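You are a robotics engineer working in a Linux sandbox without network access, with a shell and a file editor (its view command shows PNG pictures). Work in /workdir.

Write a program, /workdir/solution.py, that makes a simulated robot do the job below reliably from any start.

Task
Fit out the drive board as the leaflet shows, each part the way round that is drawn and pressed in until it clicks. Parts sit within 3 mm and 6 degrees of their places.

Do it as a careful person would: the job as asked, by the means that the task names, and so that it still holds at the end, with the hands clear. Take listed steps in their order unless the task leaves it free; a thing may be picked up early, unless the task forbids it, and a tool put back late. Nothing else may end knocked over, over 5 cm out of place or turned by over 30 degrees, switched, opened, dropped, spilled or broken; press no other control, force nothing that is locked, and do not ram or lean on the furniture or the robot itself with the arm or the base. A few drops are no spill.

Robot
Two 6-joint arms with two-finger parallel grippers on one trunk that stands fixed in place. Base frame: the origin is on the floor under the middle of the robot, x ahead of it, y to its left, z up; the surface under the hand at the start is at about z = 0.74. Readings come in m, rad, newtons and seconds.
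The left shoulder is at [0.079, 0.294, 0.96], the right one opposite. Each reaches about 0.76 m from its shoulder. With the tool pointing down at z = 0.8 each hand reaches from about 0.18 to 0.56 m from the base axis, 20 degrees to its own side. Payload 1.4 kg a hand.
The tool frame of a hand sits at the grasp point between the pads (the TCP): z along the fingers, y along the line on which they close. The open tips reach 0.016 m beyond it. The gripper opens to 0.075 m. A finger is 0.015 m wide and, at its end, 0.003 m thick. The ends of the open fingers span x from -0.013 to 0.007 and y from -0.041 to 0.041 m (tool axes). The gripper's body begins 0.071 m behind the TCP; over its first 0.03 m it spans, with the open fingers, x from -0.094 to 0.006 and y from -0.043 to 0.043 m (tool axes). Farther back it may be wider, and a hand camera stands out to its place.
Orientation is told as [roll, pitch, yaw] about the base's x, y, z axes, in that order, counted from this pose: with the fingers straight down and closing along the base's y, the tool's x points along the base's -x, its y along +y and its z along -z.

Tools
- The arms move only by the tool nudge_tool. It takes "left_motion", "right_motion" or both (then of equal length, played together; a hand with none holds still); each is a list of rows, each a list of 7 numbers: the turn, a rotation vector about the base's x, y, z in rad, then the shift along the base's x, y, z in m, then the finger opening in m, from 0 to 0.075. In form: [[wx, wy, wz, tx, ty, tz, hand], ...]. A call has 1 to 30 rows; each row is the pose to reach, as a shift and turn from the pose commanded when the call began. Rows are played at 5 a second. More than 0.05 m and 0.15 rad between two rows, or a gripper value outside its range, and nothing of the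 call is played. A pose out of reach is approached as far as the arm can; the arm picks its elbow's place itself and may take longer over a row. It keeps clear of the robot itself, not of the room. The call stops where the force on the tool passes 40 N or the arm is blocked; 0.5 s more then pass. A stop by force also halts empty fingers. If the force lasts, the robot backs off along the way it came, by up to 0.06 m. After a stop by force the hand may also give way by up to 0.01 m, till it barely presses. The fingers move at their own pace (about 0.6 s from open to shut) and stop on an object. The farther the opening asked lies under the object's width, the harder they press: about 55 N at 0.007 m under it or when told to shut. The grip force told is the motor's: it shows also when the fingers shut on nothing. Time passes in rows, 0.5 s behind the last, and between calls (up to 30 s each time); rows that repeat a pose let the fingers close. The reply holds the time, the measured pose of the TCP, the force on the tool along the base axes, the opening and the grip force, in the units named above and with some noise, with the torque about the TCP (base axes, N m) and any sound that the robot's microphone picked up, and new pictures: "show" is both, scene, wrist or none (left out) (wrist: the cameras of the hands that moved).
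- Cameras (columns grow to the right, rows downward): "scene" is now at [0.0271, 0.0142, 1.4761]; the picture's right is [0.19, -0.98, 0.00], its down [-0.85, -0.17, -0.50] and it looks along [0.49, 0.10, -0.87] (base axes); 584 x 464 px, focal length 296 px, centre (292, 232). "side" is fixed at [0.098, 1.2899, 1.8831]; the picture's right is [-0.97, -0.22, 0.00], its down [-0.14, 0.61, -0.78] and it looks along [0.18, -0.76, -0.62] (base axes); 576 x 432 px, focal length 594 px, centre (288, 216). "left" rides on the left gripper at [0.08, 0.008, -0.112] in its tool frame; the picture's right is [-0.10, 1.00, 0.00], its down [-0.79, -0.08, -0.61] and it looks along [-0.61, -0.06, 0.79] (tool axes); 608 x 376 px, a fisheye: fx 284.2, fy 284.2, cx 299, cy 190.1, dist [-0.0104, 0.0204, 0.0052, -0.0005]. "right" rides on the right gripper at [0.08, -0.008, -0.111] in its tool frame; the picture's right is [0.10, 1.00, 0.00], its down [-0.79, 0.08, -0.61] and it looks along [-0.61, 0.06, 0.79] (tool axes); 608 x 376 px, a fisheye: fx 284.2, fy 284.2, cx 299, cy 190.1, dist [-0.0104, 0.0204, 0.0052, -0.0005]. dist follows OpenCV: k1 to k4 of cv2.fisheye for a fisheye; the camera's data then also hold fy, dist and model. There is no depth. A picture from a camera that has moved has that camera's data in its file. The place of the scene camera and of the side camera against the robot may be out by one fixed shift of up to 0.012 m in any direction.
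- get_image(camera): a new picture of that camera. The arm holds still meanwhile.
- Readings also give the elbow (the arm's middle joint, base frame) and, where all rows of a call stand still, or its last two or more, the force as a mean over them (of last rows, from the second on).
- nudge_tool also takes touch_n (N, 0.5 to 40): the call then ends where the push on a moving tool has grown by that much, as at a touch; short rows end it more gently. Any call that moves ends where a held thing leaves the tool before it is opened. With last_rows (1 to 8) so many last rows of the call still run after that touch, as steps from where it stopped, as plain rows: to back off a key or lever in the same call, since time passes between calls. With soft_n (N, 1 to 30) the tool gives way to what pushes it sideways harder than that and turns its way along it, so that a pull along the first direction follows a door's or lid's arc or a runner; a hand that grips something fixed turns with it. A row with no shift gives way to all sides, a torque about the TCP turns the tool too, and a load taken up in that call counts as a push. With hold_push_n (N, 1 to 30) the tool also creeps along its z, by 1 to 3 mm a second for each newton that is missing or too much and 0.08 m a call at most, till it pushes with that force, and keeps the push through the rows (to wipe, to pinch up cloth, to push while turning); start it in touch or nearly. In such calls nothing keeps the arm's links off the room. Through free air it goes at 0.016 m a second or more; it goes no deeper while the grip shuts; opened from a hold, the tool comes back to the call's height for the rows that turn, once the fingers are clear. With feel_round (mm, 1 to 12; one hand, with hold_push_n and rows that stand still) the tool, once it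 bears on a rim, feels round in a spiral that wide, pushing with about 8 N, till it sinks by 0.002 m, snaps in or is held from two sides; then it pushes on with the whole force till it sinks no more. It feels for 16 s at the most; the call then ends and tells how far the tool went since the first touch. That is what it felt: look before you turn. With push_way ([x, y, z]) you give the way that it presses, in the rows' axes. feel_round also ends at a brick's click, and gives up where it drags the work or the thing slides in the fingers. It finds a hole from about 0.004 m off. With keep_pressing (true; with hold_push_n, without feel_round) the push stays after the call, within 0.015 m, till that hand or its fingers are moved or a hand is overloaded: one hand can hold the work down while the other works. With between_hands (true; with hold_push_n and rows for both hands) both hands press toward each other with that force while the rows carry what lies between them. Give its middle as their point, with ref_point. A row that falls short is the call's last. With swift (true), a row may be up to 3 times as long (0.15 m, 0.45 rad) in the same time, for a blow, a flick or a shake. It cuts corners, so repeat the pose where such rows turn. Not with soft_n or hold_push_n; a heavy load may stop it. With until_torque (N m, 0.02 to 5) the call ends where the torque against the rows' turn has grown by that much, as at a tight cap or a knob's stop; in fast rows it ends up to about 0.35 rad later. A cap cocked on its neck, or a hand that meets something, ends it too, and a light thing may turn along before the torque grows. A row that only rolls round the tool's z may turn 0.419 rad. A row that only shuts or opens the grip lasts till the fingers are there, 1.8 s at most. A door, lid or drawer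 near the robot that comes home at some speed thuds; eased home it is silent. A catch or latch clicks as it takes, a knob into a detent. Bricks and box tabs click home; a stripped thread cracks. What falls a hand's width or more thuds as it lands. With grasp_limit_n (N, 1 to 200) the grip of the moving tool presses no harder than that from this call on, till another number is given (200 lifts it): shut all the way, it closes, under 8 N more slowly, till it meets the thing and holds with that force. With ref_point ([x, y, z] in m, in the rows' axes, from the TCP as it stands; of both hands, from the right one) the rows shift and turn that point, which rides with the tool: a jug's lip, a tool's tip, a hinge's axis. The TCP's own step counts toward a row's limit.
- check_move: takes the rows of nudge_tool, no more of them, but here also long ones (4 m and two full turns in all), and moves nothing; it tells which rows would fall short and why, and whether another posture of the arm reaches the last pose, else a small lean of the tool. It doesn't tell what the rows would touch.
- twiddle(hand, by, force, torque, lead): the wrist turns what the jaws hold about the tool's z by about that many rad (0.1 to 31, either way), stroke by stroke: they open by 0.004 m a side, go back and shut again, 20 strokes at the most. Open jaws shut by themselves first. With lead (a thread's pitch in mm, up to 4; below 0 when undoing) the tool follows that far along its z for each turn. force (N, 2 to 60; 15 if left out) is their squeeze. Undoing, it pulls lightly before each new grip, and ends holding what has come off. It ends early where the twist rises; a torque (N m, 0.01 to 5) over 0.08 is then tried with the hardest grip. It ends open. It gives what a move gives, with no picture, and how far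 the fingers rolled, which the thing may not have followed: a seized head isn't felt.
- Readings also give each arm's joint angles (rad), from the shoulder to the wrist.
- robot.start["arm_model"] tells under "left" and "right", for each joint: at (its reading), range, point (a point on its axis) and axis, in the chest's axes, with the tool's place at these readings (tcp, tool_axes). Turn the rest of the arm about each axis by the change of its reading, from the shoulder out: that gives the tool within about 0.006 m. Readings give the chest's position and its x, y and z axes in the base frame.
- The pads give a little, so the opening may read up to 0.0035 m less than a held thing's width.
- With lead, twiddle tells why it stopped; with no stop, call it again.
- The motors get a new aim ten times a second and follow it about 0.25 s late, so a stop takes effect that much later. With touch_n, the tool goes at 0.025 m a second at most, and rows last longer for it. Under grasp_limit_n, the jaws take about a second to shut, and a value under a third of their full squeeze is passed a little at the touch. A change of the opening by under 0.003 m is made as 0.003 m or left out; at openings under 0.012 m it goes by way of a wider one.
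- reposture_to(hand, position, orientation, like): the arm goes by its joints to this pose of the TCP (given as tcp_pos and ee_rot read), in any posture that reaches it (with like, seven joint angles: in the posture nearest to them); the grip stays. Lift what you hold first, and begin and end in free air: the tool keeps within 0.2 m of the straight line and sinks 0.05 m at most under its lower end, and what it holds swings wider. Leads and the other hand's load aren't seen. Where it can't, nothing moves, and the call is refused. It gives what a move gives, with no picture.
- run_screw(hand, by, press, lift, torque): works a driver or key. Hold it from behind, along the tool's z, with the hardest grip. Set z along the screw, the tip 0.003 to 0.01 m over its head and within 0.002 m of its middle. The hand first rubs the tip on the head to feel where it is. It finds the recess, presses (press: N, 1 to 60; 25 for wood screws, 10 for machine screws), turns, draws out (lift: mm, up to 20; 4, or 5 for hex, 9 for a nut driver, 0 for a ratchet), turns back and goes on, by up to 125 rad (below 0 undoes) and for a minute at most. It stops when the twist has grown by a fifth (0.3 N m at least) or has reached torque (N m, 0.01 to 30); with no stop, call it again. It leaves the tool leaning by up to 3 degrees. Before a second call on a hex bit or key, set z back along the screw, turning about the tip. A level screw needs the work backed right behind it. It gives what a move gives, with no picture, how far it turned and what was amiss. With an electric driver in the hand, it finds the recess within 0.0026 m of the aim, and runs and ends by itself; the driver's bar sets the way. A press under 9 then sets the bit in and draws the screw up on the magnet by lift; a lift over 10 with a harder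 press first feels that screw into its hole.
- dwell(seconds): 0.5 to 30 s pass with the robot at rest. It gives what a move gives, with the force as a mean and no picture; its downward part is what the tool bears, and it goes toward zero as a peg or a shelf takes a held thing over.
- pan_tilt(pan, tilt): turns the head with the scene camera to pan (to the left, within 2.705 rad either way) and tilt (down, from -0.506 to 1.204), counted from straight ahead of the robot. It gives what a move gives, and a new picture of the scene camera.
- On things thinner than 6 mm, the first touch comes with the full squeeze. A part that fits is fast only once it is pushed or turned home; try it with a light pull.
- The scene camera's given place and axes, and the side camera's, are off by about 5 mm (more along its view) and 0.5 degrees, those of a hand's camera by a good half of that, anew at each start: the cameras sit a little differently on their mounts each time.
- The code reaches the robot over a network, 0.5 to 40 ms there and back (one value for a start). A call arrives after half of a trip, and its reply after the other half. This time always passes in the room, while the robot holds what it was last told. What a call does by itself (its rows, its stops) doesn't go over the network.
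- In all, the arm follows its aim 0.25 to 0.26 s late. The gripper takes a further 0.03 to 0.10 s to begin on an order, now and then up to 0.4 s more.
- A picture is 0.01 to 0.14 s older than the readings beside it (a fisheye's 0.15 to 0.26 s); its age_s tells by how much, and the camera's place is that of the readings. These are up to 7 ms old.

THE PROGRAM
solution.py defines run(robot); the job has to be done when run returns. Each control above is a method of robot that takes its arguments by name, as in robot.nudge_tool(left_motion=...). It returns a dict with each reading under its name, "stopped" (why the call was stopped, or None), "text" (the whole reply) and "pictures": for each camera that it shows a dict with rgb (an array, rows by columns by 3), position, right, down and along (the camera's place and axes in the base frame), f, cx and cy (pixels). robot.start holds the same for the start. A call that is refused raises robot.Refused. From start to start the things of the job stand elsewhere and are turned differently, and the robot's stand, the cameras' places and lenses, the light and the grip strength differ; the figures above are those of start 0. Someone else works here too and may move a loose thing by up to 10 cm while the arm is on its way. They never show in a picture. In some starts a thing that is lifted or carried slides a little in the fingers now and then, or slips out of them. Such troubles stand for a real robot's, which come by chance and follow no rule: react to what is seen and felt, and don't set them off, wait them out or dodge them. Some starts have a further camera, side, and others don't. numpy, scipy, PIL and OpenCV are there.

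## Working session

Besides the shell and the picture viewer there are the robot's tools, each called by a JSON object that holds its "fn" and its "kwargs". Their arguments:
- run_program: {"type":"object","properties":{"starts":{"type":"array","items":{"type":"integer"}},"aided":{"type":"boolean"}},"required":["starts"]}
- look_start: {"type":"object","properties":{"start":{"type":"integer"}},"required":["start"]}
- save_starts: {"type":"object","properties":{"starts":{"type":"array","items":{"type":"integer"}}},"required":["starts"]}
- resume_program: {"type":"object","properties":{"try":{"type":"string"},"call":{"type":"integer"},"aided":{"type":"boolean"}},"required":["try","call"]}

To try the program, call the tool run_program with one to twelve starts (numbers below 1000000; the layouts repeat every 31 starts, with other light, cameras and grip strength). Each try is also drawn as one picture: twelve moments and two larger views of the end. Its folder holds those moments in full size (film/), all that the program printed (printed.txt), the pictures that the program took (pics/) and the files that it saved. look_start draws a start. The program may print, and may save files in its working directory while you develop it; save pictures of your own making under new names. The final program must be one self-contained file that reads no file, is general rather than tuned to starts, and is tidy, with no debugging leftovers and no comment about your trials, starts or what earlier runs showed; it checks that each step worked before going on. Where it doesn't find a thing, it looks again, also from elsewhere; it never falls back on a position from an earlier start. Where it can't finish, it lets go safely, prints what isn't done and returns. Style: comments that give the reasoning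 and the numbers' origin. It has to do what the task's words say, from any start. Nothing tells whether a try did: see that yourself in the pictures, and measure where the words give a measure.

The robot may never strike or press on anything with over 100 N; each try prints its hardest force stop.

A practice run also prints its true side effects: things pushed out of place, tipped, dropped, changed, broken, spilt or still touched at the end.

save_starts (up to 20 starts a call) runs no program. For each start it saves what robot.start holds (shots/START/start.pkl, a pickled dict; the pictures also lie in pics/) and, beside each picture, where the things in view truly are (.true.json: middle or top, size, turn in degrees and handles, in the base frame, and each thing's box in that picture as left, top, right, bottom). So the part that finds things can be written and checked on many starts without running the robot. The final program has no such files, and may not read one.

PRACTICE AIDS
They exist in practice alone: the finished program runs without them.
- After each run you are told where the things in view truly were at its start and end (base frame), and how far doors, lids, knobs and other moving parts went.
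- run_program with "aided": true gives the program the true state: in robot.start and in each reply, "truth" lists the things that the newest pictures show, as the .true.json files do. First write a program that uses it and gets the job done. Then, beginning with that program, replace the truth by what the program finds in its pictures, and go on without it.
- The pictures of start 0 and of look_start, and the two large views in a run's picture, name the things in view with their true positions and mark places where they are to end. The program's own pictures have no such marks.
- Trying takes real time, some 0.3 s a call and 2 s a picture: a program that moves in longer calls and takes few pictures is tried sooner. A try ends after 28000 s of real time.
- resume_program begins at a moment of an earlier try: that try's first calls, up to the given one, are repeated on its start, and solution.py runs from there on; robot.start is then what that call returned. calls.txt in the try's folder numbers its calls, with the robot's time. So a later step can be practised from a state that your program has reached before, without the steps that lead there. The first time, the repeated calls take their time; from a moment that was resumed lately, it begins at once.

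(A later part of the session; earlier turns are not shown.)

```bash
cd /workdir && tail -c +29001 src/f_plan.py; cat src/g_bench.py
```

```text
# ---------------------------------------------------------------- what is where

# The robot's own mounting slab and the feet of its arms, in the base frame.
ROBOT = Shape([box((-70, 175), 930, (740, 880), "grey", edges=False)]
              + [box((0, 125), about(y, 120), (880, 1050), "grey", edges=False) for y in (-300, 300)])
# The work area about the board, in its frame. Beside it stand the tools of other jobs, up to 0.1 m tall.
AREA = np.array([(-0.26, -0.44), (0.25, 0.4)])
NEIGHBOURS = Shape([box((-140, 400), ys, (-28, 72), "grey", edges=False) for ys in ((-800, -455), (425, 800))])
MAT = Shape([box((-240, 150), (-440, 280), (-29, -28), "mat", edges=False)])
NEXT_TABLE = Shape([box((-255, 400), (303, 800), (-29, -28), "white", edges=False)])
LEAFLET_SLOPE = np.tan(60 * DEG)
# What there is to find, the big things first, since they explain much of the pictures.
WANTED = {TRAY: 1, HOLDER: 1, STAND: 1, CARD: 1, RED: 3, PURPLE: 3, BLUE: 1, GREEN: 1, YELLOW: 1, JUMPER: 1, RELAY: 2}
# Agreement with the pictures from which a thing is still there, is believed when new, and is sought no further.
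PRESENT, CONVINCING, CERTAIN = 0.13, 0.3, 0.62
ANY_WAY = Rotation.random(700, random_state=1).as_matrix()  # no way of lying is much over 20 degrees from one of these


class Thing:
    def __init__(self, kind, T):
        self.kind, self.T, self.seat = kind, T, None
        self.sure = True  # False once a picture has shown that it isn't here any more
        self.facing = 0  # the evidence so far that it is this way round

    @property
    def middle(self):
        return carry(self.T, self.kind.middle)

    def check_way_round(self, views, others):
        """A driver's outline is the same both ways round, so its stripe is weighed by itself."""
        if self.kind in (RED, PURPLE):
            patches = [Patch(view, self.middle, self.kind.radius, MM, others, size=40) for view in views]
            self.facing += sum(patch.preference(self.kind.shape, self.T, self.T @ HALF_TURN) for patch in patches)
            if self.facing < 0:
                self.T, self.facing = self.T @ HALF_TURN, -self.facing


def settled(kind, T):
    """The nearest pose in which a part lies still on the bench."""
    rest = max(kind.rests, key=lambda pair: pair[0][2, :3] @ T[2, :3])[0]
    R = Rotation.align_vectors([EZ], [T[:3, :3] @ rest[2, :3]])[0].as_matrix() @ T[:3, :3]
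    return pose(R, np.r_[(carry(T, kind.middle) - R @ kind.middle)[:2], BENCH + rest[2, 3]])


def bench_grid(xs, ys):
    return np.stack(np.broadcast_arrays(xs[:, None], ys[None], BENCH), -1)


class Bench:
    """The robot's knowledge of the work place. All poses are in one frame, which is tied to the board once found."""

    def __init__(self):
        self.board, self.things, self.ground = None, [], Relief([(ROBOT, np.eye(4))])
        self.views = []  # the pictures that were taken since a thing was last moved

    def loose(self):
        return [t for t in self.things if t.kind.grips and not t.seat]

    def lacks(self, kind):
        return WANTED[kind] - sum(t.kind is kind for t in self.things)

    def is_filled(self, seat):
        return any(t.seat is seat for t in self.things)

    def take(self, thing):
        self.things.remove(thing)
        self.views = []

    def scene(self, *without):
        return [(BOARD, self.board), (NEXT_TABLE, self.board)] + [(t.kind.shape, t.T) for t in self.things if t not in without]

    def relief(self, *without, seated=()):
        if self.board is None:
            return self.ground
        return Relief(self.scene(*without) + [(seat.kind.shape, self.board @ seat.T) for seat in seated], self.ground.heights)

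    def find_board(self, view):
        """The board's place to about 0.02 m, from the head's camera. Most of the bench ahead is mat."""
        ahead = bench_grid(np.arange(0.3, 0.65, 0.01), np.arange(-0.4, 0.3, 0.01)).reshape(-1, 3)
        view.rgb = view.raw * np.float32(PALETTE[MAT_FACE] / usual_colour(view.sample(view.project(ahead), view.raw)))
        T = pose(p=(0.5, 0, BENCH + BOARD_HEIGHT))
        for reach, turns in ((0.25, [0]), (0.04, range(-9, 10, 3))):
            patch = Patch(view, T[:3, 3], 0.17, reach, size=45)
            mean, _, T = max((patch.slide(BOARD, twisted(T, np.r_[EZ * a * DEG, 0, 0, 0])) for a in turns),
                             key=lambda match: match[1])
        self.board = T
        return mean

    def find_leaflets(self, view):
        """The leaflets are big white sheets on ramps behind the board. The head's camera shows where their feet are."""
        step = 4 * MM
        xs, ys = self.board[0, 3] + np.arange(0.13, 0.45, step), self.board[1, 3] + np.arange(-0.6, 0.268, step)
        lightness, redness, _ = np.moveaxis(tone(view.sample(view.project(bench_grid(xs, ys)))) - LOOK_TONES[MAT_FACE, 0], -1, 0)
        _, labels, stats, _ = cv2.connectedComponentsWithStats(np.uint8((redness > 0.08) & (lightness > -0.1)))
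        sheets = (labels > 0) & (stats[labels, cv2.CC_STAT_AREA] * step ** 2 > 0.008)
        feet = median_filter(np.where(sheets.any(0), xs[sheets.argmax(0)], xs[-1]), 23, mode="nearest") - 6 * MM
        x, y = (corner + np.arange(size) * MM for corner, size in zip(Relief.CORNER, Relief.SIZE))
        ramps = np.clip((x[:, None] - np.interp(y, ys, feet, right=xs[-1])) * LEAFLET_SLOPE, 0, 0.3)
        self.ground = Relief([(ROBOT, np.eye(4)), (NEIGHBOURS, self.board)], np.float32(BENCH + ramps))

    def balance(self, view):
        """Scale the picture's colours so that the mat, and the board where it fills the view, look as usual."""
        height, width = view.raw.shape[:2]
        uv = np.stack(np.meshgrid(np.arange(5, width, 9), np.arange(5, height, 9)), -1).reshape(-1, 2)
        uv = uv[view.shows(uv, 25)]
        faces = faces_of(cast(view.with_hand(self.scene() + [(MAT, self.board)]), view.T[:3, 3], view.rays(uv)))
        colours = view.raw[uv[:, 1], uv[:, 0]]
        on_mat, on_board = faces == MAT_FACE, faces == PCB_FACE
        if on_mat.sum() > 40:
            gain = PALETTE[MAT_FACE] / usual_colour(colours[on_mat])
        elif on_board.sum() > 40:
            gain = view.gain * PALETTE[PCB_FACE, 1] / np.median(colours[on_board, 1] * view.gain[1])
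        else:
            gain = view.gain
        if view.reliable_gain:
            # From picture to picture only the exposure changes, and by less than a third.
            gain = view.gain * np.clip(np.mean(gain / view.gain), 0.75, 1.33)
        view.rgb = view.raw * np.float32(gain)
        return gain

    def aim_at_board(self, view):
        """Turn a camera whose direction is some degrees off till the board is where the picture shows it."""
        for reach in (0.07, 0.015):
            patch = Patch(view, self.board[:3, 3], 0.17, reach, size=50)
            sight = unit(self.board[:3, 3] - view.T[:3, 3])
            rolls = [turn(sight * a * reach / 0.07 * DEG) for a in range(-8, 9, 2)]
            found = [(patch.best(BOARD, pose(R @ self.board[:3, :3], self.board[:3, 3])), R) for R in rolls]
            (_, _, pixel), roll = max(found, key=lambda pair: pair[0][1])
            view.T = pose(roll.T @ turn(np.cross(view.rays(pixel)[0], sight)) @ view.T[:3, :3], view.T[:3, 3])

    def locate_camera(self, arm, view, others=(), reaches=(4, 2)):
        """Fit the board in a hand's picture. That gives the camera's true pose, which the arm learns from."""
        tool = view.T @ inverse(arm.mount)
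        lever = np.eye(6)
        lever[3:, :3] = np.cross(self.board[:3, 3] - tool[:3, 3], np.eye(3))
        doubt = 4 * lever @ arm.errors.doubt(view.reading) @ lever.T
        loose = [(t.kind.shape, t.T) for t in self.things] + list(others)
        fit = fit_edges([view], BOARD, self.board, np.linalg.inv(doubt), loose, reaches)
        if fit.share > 0.2 and fit.share * fit.count > 40:
            view.T = self.board @ inverse(fit.T) @ view.T
            covariance = np.linalg.inv(lever.T @ fit.information @ lever + stiffness(30, 100))
            arm.errors.learn(view.reading, view.T @ inverse(arm.mount), covariance)
            arm.local = twist_between(arm.errors.true(view.reading), view.T @ inverse(arm.mount))
            return fit
        return None

    def spots(self, view, kind):
        """Points on the bench or the board where a picture shows a kind's colour unexplained, with their strength."""
        height, width = view.raw.shape[:2]
        uv = np.stack(np.meshgrid(np.arange(0, width, 2), np.arange(0, height, 2)), -1)
        rays, tones = view.rays(uv), tone(view.rgb[::2, ::2])
        hits = cast(view.with_hand(self.scene()), view.T[:3, 3], rays)
        depth = np.minimum(hits[0], (BENCH - view.T[2, 3]) / np.minimum(rays[:, 2], -1e-3))
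        points = view.T[:3, 3] + rays * (depth + 0.008 / np.minimum(rays[:, 2], -0.3))[:, None]
        on_board = carry(inverse(self.board), points)[:, :2]
        usable = ((on_board > AREA[0]) & (on_board < AREA[1])).all(1) & (hits[1] < len(self.scene()))
        usable = view.shows(uv) & (usable & (self.ground.room(points[:, None], 1) > 0)).reshape(uv.shape[:2])
        face = 2 * MATERIALS.index(kind.colour)
        own = np.maximum(likeness(tones, face), likeness(tones, face + 1))
        other = ordinariness(tones, faces_of(hits).reshape(uv.shape[:2]))
        blur = 0.007 * view.f[0] / 2 / max(1.2 * (view.T[2, 3] - BENCH), 0.15)
        strength = cv2.GaussianBlur(np.float32(usable * own / (own + 3 * other + 0.2)), (0, 0), blur)
        peaks = (strength == cv2.dilate(strength, np.ones((7, 7)))) & (strength > 0.08) & usable
        return [(strength.flat[k], points[k]) for k in np.flatnonzero(peaks)]

    def best_views(self, kind, point):
        """Up to three near pictures in which little hides a point."""
        radius, worth = 0.6 * min(kind.radius, 0.04), []
        ring = point + radius * np.array([(0, 0, 0.3), (1, 0, 0), (-1, 0, 0), (0, 1, 0), (0, -1, 0)])
        for view in self.views:
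            to = ring - view.T[:3, 3]
            depth = cast(view.with_hand(self.scene()), view.T[:3, 3], unit(to))[0]
            seen = view.shows(view.project(ring), 5) & (depth > np.linalg.norm(to, axis=1) - radius)
            worth.append(seen.mean() ** 3 / np.linalg.norm(to[0]))
        return [self.views[k] for k in np.argsort(worth)[::-1][:3] if worth[k] > 0.3 * max(worth)]

    def slots(self, kind):
        """Poses in which a part may stand upright in something."""
        if kind is CARD:
            in_stand = [t.T @ way @ IN_STAND for t in self.things if t.kind is STAND for way in (np.eye(4), HALF_TURN)]
            return in_stand + [self.board @ SEATS[0].T]
        return [self.board @ seat.T for seat in SEATS if seat.kind is kind]

    def is_slotted(self, kind, T):
        return T[2, 2] > 0.97 and any(gap(T, slot)[0] < 0.014 for slot in self.slots(kind))

    def best_fit(self, kind, views, guesses, prior):
        """Fit each guess and choose the best. Outside a slot, a pose that cuts into something counts less."""
        others, relief, found = self.scene(), self.relief(), []
        core = kind.middle + 0.88 * (outline_of(kind) - kind.middle)
        for T in guesses:
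            T = fit_part(views, kind, T, prior, others, (6, 3)).T
            sunk = 0 if self.is_slotted(kind, T) else max(-relief.room(carry(T, core), 0) - MM, 0)
            found.append((agreement(views, kind, T, others) - min(sunk / 0.015, 0.4), T))
        return max(found, key=lambda pair: pair[0])

    def examine(self, kind, point, views):
        """How well the pictures agree with a thing lying near a point, or standing in a slot there, and its pose."""
        guesses = [T for T in self.slots(kind) if np.linalg.norm((T[:3, 3] - point)[:2]) < kind.radius]
        for view in views[:2]:
            found = []
            for rest, _ in kind.distinct_rests:
                middle = carry(rest, kind.middle)
                patch = Patch(view, np.r_[point[:2], BENCH + middle[2]], kind.radius, max(0.02, 0.9 * kind.radius), self.scene())
                # Steps of heading that move the thing's ends by about 6 mm.
                for heading in np.linspace(0, 2 * np.pi, 4 * int(kind.radius / 0.004), endpoint=False):
                    T = pose(turn(EZ * heading), np.r_[point[:2], BENCH]) @ shifted(rest, -middle * [1, 1, 0])
                    found.append(patch.slide(kind.shape, T)[1:])
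            guesses += [T for _, T in sorted(found, key=lambda guess: -guess[0])[:4]]
        return self.best_fit(kind, views, guesses, stiffness((0.5, 0.5, 8), (4, 4, 0.7)))

    def examine_freely(self, kind, point, views, lying):
        """The same for a part that leans on something or has fallen on the board. Two pictures give its height."""
        patches = [Patch(view, point, kind.radius, 0.02, self.scene(), size=14) for view in views[:2]]
        guesses = []
        for R in ANY_WAY:
            T = pose(R, point - R @ kind.middle)
            normal, pull, total = 0.02 * np.eye(3), 0.02 * point, 0
            for patch in patches:
                _, score, pixel = patch.best(kind.shape, T)
                ray = patch.view.rays(pixel)[0]
                across = np.eye(3) - np.outer(ray, ray)
                normal, pull, total = normal + across, pull + across @ patch.view.T[:3, 3], total + score
            T = shifted(T, np.linalg.solve(normal, pull) - point)
            guesses.append((total, shifted(T, EZ * max(BENCH - carry(T, kind.shape.corners)[:, 2].min(), 0))))
        guesses = [T for _, T in sorted(guesses, key=lambda guess: -guess[0])[:10]] + [lying, shifted(lying, 3 * MM * EZ)]
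        prior = stiffness(8, 3)
        return self.best_fit(kind, views, [fit_part(views, kind, T, prior, self.scene(), (6,)).T for T in guesses], prior)

    def search(self, kind, hints):
        """The poses at which the pictures show things of a kind that are not known yet, the clearest first."""
        count, found, tried = self.lacks(kind), [], []
        known = [t.middle for t in self.things if t.kind.colour == kind.colour]
        spots = sorted((spot for view in self.views for spot in self.spots(view, kind)), key=lambda spot: -spot[0])

        def is_new(point, others, apart=0.8 * kind.radius):
            return all(np.linalg.norm((point - other)[:2]) > apart for other in others)

        def distinct():
            found.sort(key=lambda match: -match[0])
            middles = [carry(match[1], kind.middle) for match in found]
            return [match for k, match in enumerate(found) if is_new(middles[k], known + middles[:k])]

        for point in hints + [point for _, point in spots]:
            certain = [carry(T, kind.middle) for score, T, *_ in distinct() if score > CERTAIN]
            if len(tried) < count + 4 and is_new(point, known + certain) and is_new(point, tried, 0.018):
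                tried.append(point)
                if views := self.best_views(kind, point + 0.005 * EZ):
                    found.append((*self.examine(kind, point, views), point, views))
        relief = self.relief()
        for score, T, point, views in sorted(found, key=lambda match: -match[0])[:count + 2] if kind.grips else ():
            settling = [match for match in distinct() if match[0] > (CONVINCING if self.is_slotted(kind, match[1]) else CERTAIN)]
            wanted = sum(match[0] > score or self.is_slotted(kind, match[1]) for match in settling) < count
            if wanted and relief.room(carry(T, outline_of(kind)) * [1, 1, 0] + EZ * (BENCH + MM), 3) < 0:
                # More freedom lets a wrong pose fit better too, so a part is only taken to lean if that is clearly better.
                score, T = self.examine_freely(kind, carry(T, kind.middle) if score > CONVINCING else point, views, T)
                found.append((score - 0.06, T, point, views))
        return [(score, T, views) for score, T, _, views in distinct()]

    def review(self):
        """Find again what has moved, and find what is lacking."""
        doubted = [t for t in self.things if not t.sure]
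        if any(t.kind is CARD and not t.seat and t.T[2, 2] > 0.95 for t in doubted):
            doubted += [t for t in self.things if t.kind is STAND]
        self.things = [t for t in self.things if t not in doubted]
        for kind in filter(self.lacks, WANTED):
            before = [t for t in doubted if t.kind is kind]
            hints = [t.middle for t in before] + [t.middle for t in self.things if (kind, t.kind) == (CARD, STAND)]
            for score, T, views in self.search(kind, hints)[:self.lacks(kind)]:
                if score > CONVINCING:
                    thing = Thing(kind, T)
                    thing.seat = next((t.seat for t in before if np.linalg.norm(t.middle - thing.middle) < 3 * MM), None)
                    thing.check_way_round(views, self.scene())
                    self.things.append(thing)


@functools.cache
def outline_of(kind):
    return surface_points(kind.shape.solids, 5)


def fit_part(views, kind, T, prior, others, reaches):
    """fit_edges with the prior taken about the part's middle and not about its origin."""
    lever = np.eye(6)
    lever[3:, :3] = np.cross(T[:3, :3] @ kind.middle, np.eye(3))
    return fit_edges(views, kind.shape, T, lever.T @ prior @ lever, others, reaches)


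def agreement(views, kind, T, others):
    """How well a pose explains the pictures, by its colours and by its edges."""
    colours, edges = [], []
    for view in views:
        colours.append(Patch(view, carry(T, kind.middle), kind.radius, MM, others).best(kind.shape, T)[0])
        found = Edges(view, kind.shape, T, others, 2)
        edges.append(found.match(T, 1.0)[1][~found.crease])
    return 0.2 * np.mean(colours) + np.hstack(edges).sum() / max(len(np.hstack(edges)), 20)


# Slips of a part in the jaws, in the tool's frame: turns about the pads' middle, and shifts, mostly out of the jaws.
SLIPS = np.array([shifted(turned(np.eye(4), EY * a * DEG, 8 * MM * EZ), np.array([x, 0, z]) * MM)
                  for a in range(-30, 31, 10) for x in (-5, 0, 5) for z in (-4, 0, 4, 8)])
```

```bash
cd /workdir && cat src/h_travel.py src/j_run.py
```

```text
# ---------------------------------------------------------------- getting about


def raised(arm, T, height):
    """The pose lifted to at least that height, and drawn toward the shoulder as far as the reach demands."""
    if T[2, 3] >= height:
        return T
    T = shifted(T, EZ * (height - T[2, 3]))
    for _ in range(15):
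        if arm.ease(T) > 0:
            return T
        T = shifted(T, 0.01 * unit((shoulder(arm.side) - T[:3, 3]) * [1, 1, 0]))
    return None


def swing_between(side, A, B, bulge):
    """Readings from A to B in steps that a row may take. All joints turn evenly, with a bulge added on the way."""
    a, b = joints_for(side, A), joints_for(side, B)
    share = np.linspace(0, 1, 80)[:, None]
    joints = a + share * (b - a) + np.sin(np.pi * share) * bulge
    if slack(joints).min() < min(slack(a), slack(b), 0.1) - 0.01:
        return None
    way, last = [], A
    for T, ahead in itertools.pairwise(link_frames(side, q)[6] for q in joints[1:]):
        distance, angle = gap(last, ahead)
        if distance > 0.04 or angle > 0.13:
            way.append(last := T)
    return way + [B]


def is_free(relief, arm, T, hand):
    balls = arm_points(arm.side, joints_for(arm.side, T))
    return relief.room(carry(T, hand), 14) > 0.012 and relief.room(balls[balls[:, 0] > 0.2], 45) > 0.045


def apartness(arm, T, hand, other):
    """How much farther (m) than it should the arm at a pose stays from the other arm at a pose of its own."""
    balls = [arm_points(a.side, joints_for(a.side, P)) for a, P in ((arm, T), (arm.other, other))]
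    return min(cdist(*balls).min() - 0.12, cdist(carry(T, hand), balls[1]).min() - 0.065,
               hand_clearance(carry(inverse(other) @ T, hand), arm.other.opening) - 0.015)


def travel(arm, T, relief, jaws=None):
    """Up, across and down to a pose, at the least height that clears everything. The jaws move once the hand is up.

    If the direct ways are barred, as by the other arm, ever wider detours are tried.
    """
    hand = [*hand_points(arm.opening), *hand_points(arm.opening if jaws is None else jaws)]
    if arm.load:
        hand.append(carry(inverse(arm.hold), surface_points(arm.load.kind.shape.solids, 10)))
    hand, here, other, ends = np.vstack(hand), arm.T, arm.other.T, []
    # Where the hands are close at the start or at the goal, it is enough that they come no closer.
    least = min(0, *(apartness(arm, P, hand, other) - 0.003 for P in (here, T)))

    def is_clear(P):
        return is_free(relief, arm, P, hand) and apartness(arm, P, hand, other) > least

    for height in BENCH + np.array([0.05, 0.08, 0.11, 0.14, 0.18, 0.23, 0.3]):
        A, B = raised(arm, here, height), raised(arm, T, height)
        if A is not None and B is not None and is_clear(A) and is_clear(B):
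            if all(apartness(arm, P, hand, other) > least - 0.005 for P in between(here, A) + between(B, T)):
                ends.append((A, B))
    bulges = np.random.default_rng(0).normal(size=(120, 6)) * np.linspace(0.15, 0.6, 120)[:, None]
    for (A, B), bulge in [(pair, 0) for pair in ends] + list(zip(itertools.cycle(ends), bulges)):
        start, end = arm.reading if A is here else arm.reading_for(A), arm.errors.reading_for(B)
        across = swing_between(arm.side, start, end, bulge)
        if across and all(map(is_clear, map(arm.errors.true, across[-2::-1]))):
            arm.local = np.zeros(6)
            up = [] if A is here else between(arm.reading, start)
            down = [] if B is T else between(end, arm.reading_for(T), 0.03)
            if jaws is not None:
                arm.follow(up)
                up = []
            arm.follow(up + across + down, jaws)
            return
    raise Trouble(f"there is no free way for the {arm.name} arm")


def parking(side):
    return pose(aimed(0.6 * side, 0), (0.27, 0.46 * side, 1.0))


LOOKING = attitudes(range(-135, 136, 15), range(-20, 71, 10), (0, 45, -45, 90, -90))
# Places in the camera's frame that lie in the upper half of its picture, clear of the fingers, and a cost for each.
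SIGHTS, SIGHT_COSTS = (np.array(column) for column in zip(*[
    (distance * unit(np.array([right, -up, 1])), cost) for distance in (0.18, 0.22, 0.26, 0.3, 0.35)
    for right, up, cost in ((0, 0.21, 0), (0, 0.42, 0.3), (0.4, 0.25, 0.5), (-0.4, 0.25, 0.5))]))


def from_side(heading, slope, distance):
    """A wish for a camera that looks toward a heading, at a slope from straight down (degrees), from that far."""
    eye = -distance * aimed(heading * DEG, slope * DEG)[:, 2]
    return lambda offsets: np.linalg.norm(offsets - eye, axis=1) / 0.05


def viewpoint(arm, points, wish, relief, scene, rivals):
    """The best tool pose for seeing some points past a scene, clear of the other arm at each of its rival poses.

    The wish gives the cost of camera places, counted from the points' middle. The hand stays higher than the
    tallest loose thing, the card in its stand, in case that has been moved.
    """
    middle, hand = points.mean(0), np.vstack(hand_points(WIDEST))
    tools = poses(LOOKING[:, None], middle - carry(arm.mount, SIGHTS) @ LOOKING.transpose(0, 2, 1))
    eyes, ease = (tools @ arm.mount)[:, :3, 3], arm.ease(tools)
    cost = wish(eyes - middle) + np.tile(SIGHT_COSTS, len(LOOKING)) + np.abs(tools[:, 2, 1]) + np.exp(-np.abs(ease) / 0.2)
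    order = np.flatnonzero(ease > 0.12)
    rough = carry_all(tools[order], hand[::9])
    free = (relief.room(rough, 18) > 0.02) & (rough[..., 2].min(1) > BENCH + 0.08)
    for other in rivals:
        free[free] = hand_clearance(carry(inverse(other), rough[free]), arm.other.opening) > 0.055
    best, least = None, np.inf
    for k in sorted(order[free], key=cost.__getitem__)[:400]:
        if cost[k] >= least:
            break
        to = points - eyes[k]
        total = cost[k] + 5 * (cast(scene, eyes[k], unit(to))[0] < np.linalg.norm(to, axis=1)).mean()
        if total < least and is_free(relief, arm, shifted(tools[k], -0.01 * EZ), hand):
            if all(apartness(arm, tools[k], hand, other) > 0.035 for other in rivals):
                best, least = tools[k], total
    if best is None:
        raise Trouble(f"the {arm.name} hand finds no place to look from")
    return best




def run(robot):
    job = Job(robot)
    try:
        job.work()
    except (Trouble, robot.Refused) as trouble:
        print("Giving up:", trouble)
    job.persist(job.withdraw, 4)
    undone = [f"{seat.kind.name} ({seat.name})" for seat in SEATS if not job.bench.is_filled(seat)]
    print("Not done: " + ", ".join(undone) if undone else "All parts are in and have clicked.")
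```

```bash
cd /workdir && cat src/i_job.py
```

```text
# ---------------------------------------------------------------- the job

# Where parts may be set down: between the board and the bench's front edge, in the board's frame.
STAGE = np.array([(-0.215, -0.3, 0), (0, -0.3, 0), (0, 0.27, 0), (-0.215, 0.27, 0)])
# Looks of the left hand, mirrored for the right one: the point in the board's frame, then the arguments of from_side.
FIRST_LOOKS = [((-0.16, 0.22), 20, 25, 0.3), ((0.07, 0.17), -15, 25, 0.3), ((-0.13, 0.03), 0, 25, 0.3), ((-0.02, 0.06), -85, 35, 0.27)]
FURTHER_LOOKS = [((0.13, 0.05), -70, 30, 0.24), ((0.1, 0.24), 0, 20, 0.24), ((-0.17, 0.08), -60, 20, 0.24),
                 ((-0.08, 0.27), -30, 20, 0.24), ((0, 0.05), 0, 10, 0.24), ((-0.1, 0.2), -110, 30, 0.24)]
# The steps of force (N) in each attempt. Push fits take 6 to 30 N, but a part that won't go mostly sits on the rim,
# so only the last attempt uses it all.
CLICK_FORCES = [(15, 21, 25), (15, 21, 25), (15, 21, 26, 30)]
MOST_STROKES = 14


class Job:
    def __init__(self, robot):
        self.robot, self.bench = robot, Bench()
        self.arms = [Arm(robot, name) for name in SIDES]
        self.arms[0].other, self.arms[1].other = self.arms[::-1]
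        self.dislikes = {}  # for each kind, what its holds cost extra after they failed, by arm and hold
        self.tried = None  # the kind, arm and hold that are being tried
        self.strokes = 0

    # ------------------------------------------------------------ looking

    def park(self, arm):
        if gap(arm.T, parking(arm.side))[0] > 0.04:
            travel(arm, parking(arm.side), self.bench.relief())

    def face(self, arm, point, wish):
        """Turn a hand's camera on a patch of the bench."""
        patch = point + 0.025 * np.array([(x, y, 0.2) for x in (-1, 0, 1) for y in (-1, 0, 1)])
        relief = self.bench.relief()
        travel(arm, viewpoint(arm, patch, wish, relief, self.bench.scene(), [arm.other.T]), relief, WIDEST)

    def on_bench(self, arm, x, y):
        return carry(self.bench.board, (x, arm.side * y, -BOARD_HEIGHT))

    def survey(self):
        """Find the board with the head's camera, and all else with the hands' cameras, which learn their errors on it."""
        bench = self.bench
        for arm in self.arms:
            self.park(arm)
        overview = View(self.robot.pan_tilt(pan=0.0, tilt=1.0)["pictures"]["scene"])
        bench.find_board(overview)
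        bench.find_leaflets(overview)
        for arm in self.arms:
            views = []
            for place, heading, slope, distance in FIRST_LOOKS:
                self.face(arm, self.on_bench(arm, *place), from_side(arm.side * heading, slope, distance))
                views.append(arm.picture())
                bench.balance(views[-1])
            self.park(arm)
            arm.fit_mount(views)
            for k in (2, 3, 1, 0):
                arm.local = np.zeros(6)
                arm.place(views[k])
                bench.balance(views[k])
                if not arm.errors.sights:
                    bench.aim_at_board(views[k])
                bench.locate_camera(arm, views[k], reaches=(10, 6, 3, 2))
                gain = bench.balance(views[k])
                arm.gain = gain if arm.gain is None else arm.gain
            arm.local = np.zeros(6)
            bench.views += views
        bench.review()

    def look(self, arm):
        """A picture from a hand. The board in it tells where the hand truly is."""
        view, other = arm.picture(), arm.other
        view.hand += [(shape, inverse(view.T) @ T) for shape, T in whole_hand(other.T, other.opening)]
        bare = list(view.hand)
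        view.hand += [(a.load.kind.shape, inverse(view.T) @ a.load_pose) for a in self.arms if a.load]
        self.bench.balance(view)
        view.placed = self.bench.locate_camera(arm, view, reaches=(8, 4, 2)) is not None
        view.hand = bare
        return view

    def seek(self, kinds):
        """Look round the places of things that have moved, then all over the bench, till those kinds are complete."""
        bench, looks = self.bench, []
        for thing in [t for t in bench.things if not t.sure]:
            arm = min(self.arms, key=lambda a: np.linalg.norm(shoulder(a.side) - thing.middle))
            looks += [(arm, np.r_[thing.middle[:2], BENCH], arm.side * heading, 20, 0.26) for heading in (0, -70)]
        first = len(looks)
        for group in (FURTHER_LOOKS[:1], FURTHER_LOOKS[1:]):
            looks += [(arm, self.on_bench(arm, *place), arm.side * heading, *more) for arm in self.arms for place, heading, *more in group]
        for count, (arm, point, *side) in enumerate(looks, 1):
            self.park(arm.other)
            self.face(arm, point, from_side(*side))
            bench.views.append(self.look(arm))
            if count >= first:
                bench.review()
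                if not any(map(bench.lacks, kinds)):
                    return
        raise Trouble("not in sight: " + ", ".join(kind.name for kind in kinds if bench.lacks(kind)))

    def refit(self, arm, thing):
        """Fit a thing that is at rest in a new picture. Without the board in view, it gives the hand's height."""
        view, others = self.look(arm), self.bench.scene(thing)
        prior = stiffness((0.6, 0.6, 5), (4, 4, 0.8 if view.placed else 3))
        fit = fit_part([view], thing.kind, thing.T, prior, others, (8, 4, 2))
        score = agreement([view], thing.kind, fit.T, others)
        self.bench.views = [view]
        if score < PRESENT:
            thing.sure = False
            raise Trouble(f"the {thing.kind.name} isn't where it was")
        rise = 0 if view.placed else (carry(fit.T, thing.kind.middle) - thing.middle)[2]
        arm.local[5] -= rise
        thing.T = fit.T
        thing.check_way_round([view], others)
        thing.T = shifted(thing.T, -rise * EZ)
        return score

    def find_load(self, arm, slips=()):
        """Measure how a part sits in the jaws, starting from the known hold and from the likeliest of some slips.

        That takes both hands' cameras: the holding hand's own one judges depth too poorly.
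        """
        views = [self.look(arm), self.look(arm.other)]
        kind, others, tool = arm.load.kind, self.bench.scene(), arm.T
        starts = sorted((tool @ slip @ inverse(arm.hold) for slip in slips), key=lambda T: -agreement(views, kind, T, others))
        # Between the pads it slides and turns about the line on which they close, and it rocks a little.
        prior = stiffness((3, 4, 2), (2.5, 0.6, 2.5), tool)
        fits = [fit_part(views, kind, T, prior, others, (6, 3, 2)).T for T in [arm.load_pose] + starts[:4]]
        scores = np.array([agreement(views, kind, T, others) for T in fits])
        scores[0] += 0.03  # a slip has to be clearly better
        if scores.max() > PRESENT:
            arm.hold = inverse(fits[scores.argmax()]) @ tool
        return scores.max()

    # ------------------------------------------------------------ handling

    def take(self, thing, pick, aside):
        """Come down on a part with two looks on the way, grasp it and lift it."""
        arm, hold, relief = pick.arm, pick.hold, self.bench.relief(thing)
        plays = [play for play in (0.014, 0.01) if relief.room(carry(thing.T @ hold, hand_points(pick.span + play)[0]), 3) > MM]
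        self.tried = thing.kind, arm, pick.number
        self.park(arm.other)
        travel(arm, shifted(thing.T @ hold, HOVER * EZ), self.bench.relief(), pick.span + max(plays, default=0.007))
        for height, step in ((0.012, 0.015), (0, 0.008)):
            planned = thing.T
            self.refit(arm, thing)
            distance, angle = gap(planned @ hold, thing.T @ hold)
            if distance > 0.008 or angle > 10 * DEG:
                raise Trouble(f"the {thing.kind.name} lies otherwise than it seemed")
            arm.go(shifted(thing.T @ hold, height * EZ), step, within=0.01 if height else 0.001)
        self.grasp(arm, thing, thing.T, pick.number, pick.span)
        self.bench.take(thing)
        if aside or pick.span != holds_of(thing.kind).width[pick.number]:
            arm.meant = None
        arm.go(shifted(arm.T, 0.036 * EZ), step=0.01)

    def grasp(self, arm, thing, T, number, span):
        """Shut the jaws on a part at pose T. They centre it and mostly turn it square; the pads give by up to 3.5 mm."""
        holds, opened = holds_of(thing.kind), arm.jaws
        hold, width = holds.T[number], holds.width[number]
        arm.wait(3, jaws=0)
        if not width - 4 * MM < arm.opening < span + 1.5 * MM:
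            arm.wait(3, jaws=max(opened, arm.opening + 0.006))
            thing.sure = False
            raise Trouble(f"the {arm.name} hand didn't get the {thing.kind.name} as meant")
        H, square = inverse(T) @ arm.T, arm.opening < width + 1.5 * MM
        if square:
            H = turned(H, np.cross(H[:3, 1], hold[:3, 1]), thing.kind.middle)
        arm.load, arm.width, arm.meant = thing, width if square else round(arm.opening + MM, 3), number
        arm.hold = shifted(H, H[:3, 1] * ((hold - H)[:3, 3] @ H[:3, 1]))

    def let_go(self, arm, T):
        thing, arm.load = arm.load, None
        thing.T = T
        self.bench.things.append(thing)
        arm.wait(3, jaws=arm.opening + 0.008)
        arm.go(shifted(arm.T, HOVER * EZ), step=0.012)
        return thing

    def set_down(self, arm, T):
        self.park(arm.other)
        travel(arm, shifted(T, 0.02 * EZ) @ arm.hold, self.bench.relief())
        self.look(arm)
        arm.go(T @ arm.hold, step=0.008, within=0.001)
        self.refit(arm, self.let_go(arm, settled(arm.load.kind, arm.load_pose)))

    def hand_over(self, giver, number, meeting):
        """The other hand comes up along its fingers, guided by its own camera, and shuts before this one opens."""
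        taker, thing, relief = giver.other, giver.load, self.bench.relief()
        hold, width = holds_of(thing.kind).T[number], holds_of(thing.kind).width[number]
        self.tried = thing.kind, taker, number
        self.park(taker)
        travel(giver, meeting @ giver.hold, relief)
        travel(taker, giver.load_pose @ hold @ STANDOFF, relief, width + PASSING_PLAY)
        self.find_load(giver, SLIPS)
        holds = holds_of(thing.kind)
        if holds.passing_costs(giver.hold, giver.width, -MM)[holds.takers == number] == np.inf:
            raise Trouble(f"the {thing.kind.name} has slid in the {giver.name} hand")
        try:
            for back, within in ((0.028, 0.01), (0, 0.001), (0, 0.001)):
                view = self.look(taker)
                prior = stiffness(1.2, 2 if view.placed else 4)
                seen = fit_part([view], thing.kind, giver.load_pose, prior, self.bench.scene(), (10, 6, 3, 2)).T
                target = seen @ hold @ pose(p=-back * EZ)
                if gap(taker.T, target)[0] > 1.2 * MM:
                    taker.go(target, step=0.012, within=within)
            self.grasp(taker, thing, seen, number, width)
            giver.load, thing.sure = None, True
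            giver.wait(3, jaws=giver.width + PASSING_PLAY)
        finally:
            empty = taker if giver.load else giver
            empty.back_off(-0.07 * empty.T[:3, 2])
        self.park(giver)

    def post_watcher(self, arm, T):
        """Set the idle hand where its camera sees the held part at pose T across the other camera's line of sight."""
        tool, points = T @ arm.hold, carry(T, surface_points(arm.load.kind.shape.solids, 9))
        sight = unit((tool @ arm.mount)[:3, 3] - points.mean(0))

        def wish(offsets):
            ways = unit(offsets)
            return np.linalg.norm(offsets, axis=1) / 0.08 + 4 * (ways @ sight) ** 2 + 3 * np.abs(ways[:, 2] - 0.55)

        relief, scene = self.bench.relief(), self.bench.scene() + whole_hand(tool, arm.opening)
        # The robot keeps its arms apart by their commands, and the command of a press lies well beyond the part.
        rivals = [tool, shifted(tool, HOVER * EZ), arm.bearing(shifted(tool, -0.01 * EZ), inverse(arm.hold)[:3, 3], 25)]
        try:
            travel(arm.other, viewpoint(arm.other, points, wish, relief, scene, rivals), relief, WIDEST)
        except Trouble:
            return False
        return True

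    def line_up(self, arm, goal, watched):
        """Bring the held part to a pose from above, in steps, with a look after each."""
        for count, height in enumerate((0.006, 0, 0, 0)):
            arm.go(shifted(goal, height * EZ) @ arm.hold, step=0.01, within=0.003 if height else 0.0006)
            if watched and count < 2:
                self.find_load(arm)
            else:
                self.look(arm)
            miss = twist_between(arm.load_pose, goal)
            if not height and np.linalg.norm(miss[3:5]) < 0.7 * MM and np.linalg.norm(miss[:3]) < 1.5 * DEG:
                break

    def plug(self, arm, seat, goal):
        """Line the part up over its socket, press it in till it clicks, and check that it stays there."""
        kind, mouth = arm.load.kind, shifted(goal, EZ * seat.depth)
        self.tried = kind, arm, arm.meant
        self.park(arm.other)
        travel(arm, shifted(mouth, 0.025 * EZ) @ arm.hold, self.bench.relief())
        watched = self.post_watcher(arm, mouth)
        for forces in CLICK_FORCES:
            if watched:
                self.find_load(arm, SLIPS)
            self.line_up(arm, shifted(mouth, 2.5 * MM * EZ), watched)
            arm.clicked = arm.hindered = False
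            arm.play(between(arm.aim, shifted(arm.aim, EZ * (goal[2, 3] + 5 * MM - arm.load_pose[2, 3])), 0.004))
            arm.press(goal @ arm.hold, inverse(arm.hold)[:3, 3], forces)
            if arm.clicked:
                thing = self.let_go(arm, goal)
                thing.seat = seat
                self.refit(arm, thing)
                return
            arm.back_off(EZ * (seat.depth + 0.008), 0.008)
            if arm.hindered:
                self.park(arm.other)
                watched = False
        raise Trouble(f"the {kind.name} didn't click in")

    def slide(self, thing, stroke):
        """Come down with the shut finger tips on or behind a part, and move it along the bench."""
        arm, tip, before = stroke.arm, lowest_tips(stroke.axes[None])[0], thing.middle
        self.strokes += 1
        self.park(arm.other)
        travel(arm, tips_at(stroke.axes[None], stroke.way[0] + 0.03 * EZ)[0], self.bench.relief(), 0)
        self.refit(arm, thing)
        tools = tips_at(stroke.axes[None], stroke.way + (thing.middle - before) * [1, 1, 0])
        arm.go(shifted(tools[0], 5 * MM * EZ), step=0.008, within=0.001)
        aims = [arm.bearing(arm.reading_for(T), tip, stroke.force) for T in tools]
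        thing.T, thing.sure, self.bench.views = shifted(thing.T, stroke.shift), False, []
        arm.play(between(arm.aim, aims[0], 0.004) + aims[:1])
        if not arm.reply["stopped"]:
            arm.play(aims[1:] + aims[-1:])
        arm.back_off(0.03 * EZ + 4 * MM * unit((shoulder(arm.side) - arm.T[:3, 3]) * [1, 1, 0]), 0.008)

    # ------------------------------------------------------------ deciding

    def plan(self, thing, relief=None):
        """The plan for a part and the first free seat of its kind."""
        bench, kind = self.bench, thing.kind
        seat = next(seat for seat in SEATS if seat.kind is kind and not bench.is_filled(seat))
        relief = relief or bench.relief(thing)
        dislike = self.dislikes.setdefault(kind, np.zeros((2, len(holds_of(kind).T))))
        return Plan(self.arms, seat, bench.board, relief, relief.free_spots(carry(bench.board, STAGE), 4), dislike)

    def carry_on(self, arm):
        """Plug the held part in, pass it to the other hand or set it down, whichever is the cheapest way on."""
        plan, cost, goal, takers = self.plan(arm.load), np.inf, None, []
        if arm.meant is not None:
            cost, goal = plan.seat_pose(arm)
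            takers = plan.takers(arm) if cost > PASSING + 0.5 else []
        stage_cost, stage = plan.stage_pose(arm) if min([cost] + [c for c, _ in takers]) > REGRASP + 2 else (np.inf, None)
        for taker_cost, number in takers:
            if taker_cost < min(cost, stage_cost):
                meeting = meeting_pose(arm, plan.holds.T[number], plan.relief)
                if meeting is not None:
                    return self.hand_over(arm, number, meeting)
        if min(cost, stage_cost) == np.inf:
            raise Trouble(f"there is no place for the {arm.load.kind.name}")
        if cost <= stage_cost:
            return self.plug(arm, plan.seat, goal)
        return self.set_down(arm, stage)

    def fetch(self, things, aside):
        """Take the handiest of some parts. If none can be taken, make room or slide one nearer."""
        pick, thing = min(((self.plan(t).pick(t.T, aside), t) for t in things), key=lambda pair: pair[0].cost)
        if pick.cost < np.inf:
            self.take(thing, pick, aside)
        elif not any(self.get_at(t, aside) for t in things) and not any(self.get_at(t, True) for t in self.neighbours(thing)):
            raise Trouble(f"the {thing.kind.name} is out of reach")

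    def neighbours(self, thing):
        others = [t for t in self.bench.loose() if t is not thing and t.kind is not CARD]
        apart = {t: np.linalg.norm(t.middle - thing.middle) for t in others}
        return sorted((t for t in others if apart[t] < 0.16), key=apart.get)

    def get_at(self, thing, aside):
        """Make one move toward a part that can't be grasped: clear a neighbour away, or slide it. Tells if there is one."""
        bench = self.bench
        movable = {t: pick for t in self.neighbours(thing) if (pick := self.plan(t).pick(t.T, True)).cost < np.inf}
        if thing.kind is not CARD and self.plan(thing).pick(thing.T, aside).cost < np.inf:
            return False
        hindering = [t for t in movable if self.plan(thing, bench.relief(thing, t)).pick(thing.T, aside).cost < np.inf]
        stroke = Stroke(np.inf)
        if not hindering and thing.kind is not CARD and self.strokes < MOST_STROKES:
            stroke = plan_stroke(self.arms, thing, bench.relief(thing))
            if movable and stroke.cost > 15 and plan_stroke(self.arms, thing, bench.relief(thing, *movable)).cost < stroke.cost - 5:
                hindering = list(movable)
        if hindering:
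            self.take(hindering[0], movable[hindering[0]], True)
        elif stroke.cost < np.inf:
            self.slide(thing, stroke)
        return bool(hindering) or stroke.cost < np.inf

    def will_be_awkward(self, thing):
        """Whether a part beyond the board's middle is much harder to take once the earlier steps are done."""
        bench, place = self.bench, [seat.kind for seat in SEATS].index(thing.kind)
        if place == 0 or carry(inverse(bench.board), thing.middle)[0] < 0:
            return False
        gone = [t for t in bench.loose() if t.kind in [seat.kind for seat in SEATS[:place]]]
        later = bench.relief(thing, *gone, seated=SEATS[:place])
        cost = self.plan(thing, later).pick(thing.T, False).cost
        return cost == np.inf or cost > self.plan(thing).pick(thing.T, False).cost + REGRASP

    def tidy(self):
        """The move that is due before any new part is taken. Tells whether there was one."""
        holder = next((arm for arm in self.arms if arm.load), None)
        unsure = [t.kind for t in self.bench.things if not t.sure]
        if holder:
            self.carry_on(holder)
        elif unsure:
            self.seek(unsure)
        return bool(holder or unsure)

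    def complete_survey(self):
        missing = [kind for kind in WANTED if kind.grips and self.bench.lacks(kind)]
        if missing:
            self.seek(missing)
        return True

    def gather(self):
        """Bring forward what the card and the drivers would shut off behind the board."""
        if self.tidy():
            return False
        awkward = [t for t in self.bench.loose() if self.will_be_awkward(t)]
        if awkward:
            self.fetch(awkward, True)
        return not awkward

    def fill(self, seat):
        if self.tidy():
            return False
        if self.bench.is_filled(seat):
            return True
        things = [t for t in self.bench.loose() if t.kind is seat.kind]
        if things:
            self.fetch(things, False)
        else:
            self.seek([seat.kind])
        return False

    def recover(self):
        """After a trouble: note a part that has fallen, and think less of holds like the one that was tried."""
        for arm in self.arms:
            if arm.load:
                arm.wait(2)
            if arm.has_lost_load:
                thing, arm.load = arm.load, None
                thing.T, thing.sure = settled(thing.kind, arm.load_pose), False
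                self.bench.things.append(thing)
                self.bench.views, self.tried = [], None
        if self.tried:
            (kind, arm, number), self.tried = self.tried, None
            axes = holds_of(kind).T[:, :3, :3]
            self.dislikes[kind][self.arms.index(arm)] += 0.6 * ((axes * axes[number]).sum((1, 2)) > 1 + 2 * np.cos(20 * DEG))

    def persist(self, task, patience):
        """Make a task's moves till it says that it is done, through so many troubles. Tells whether it is."""
        for _ in range(40):
            try:
                self.tried = None
                if task():
                    return True
            except (Trouble, self.robot.Refused) as trouble:
                print("Trying again:", trouble)
                self.recover()
                patience -= 1
                if patience == 0:
                    break
        return False

    def withdraw(self):
        """Set down whatever is still held and take both hands away."""
        holder = next((arm for arm in self.arms if arm.load), None)
        if holder:
            holder.meant = None
            self.carry_on(holder)
            return False
        self.arms.reverse()
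        for arm in self.arms:
            self.park(arm)
        return True

    def work(self):
        self.survey()
        self.persist(self.complete_survey, 1)
        self.persist(self.gather, 4)
        for step in STEPS:
            if not all([self.persist(functools.partial(self.fill, seat), 10) for seat in step]):
                break
```

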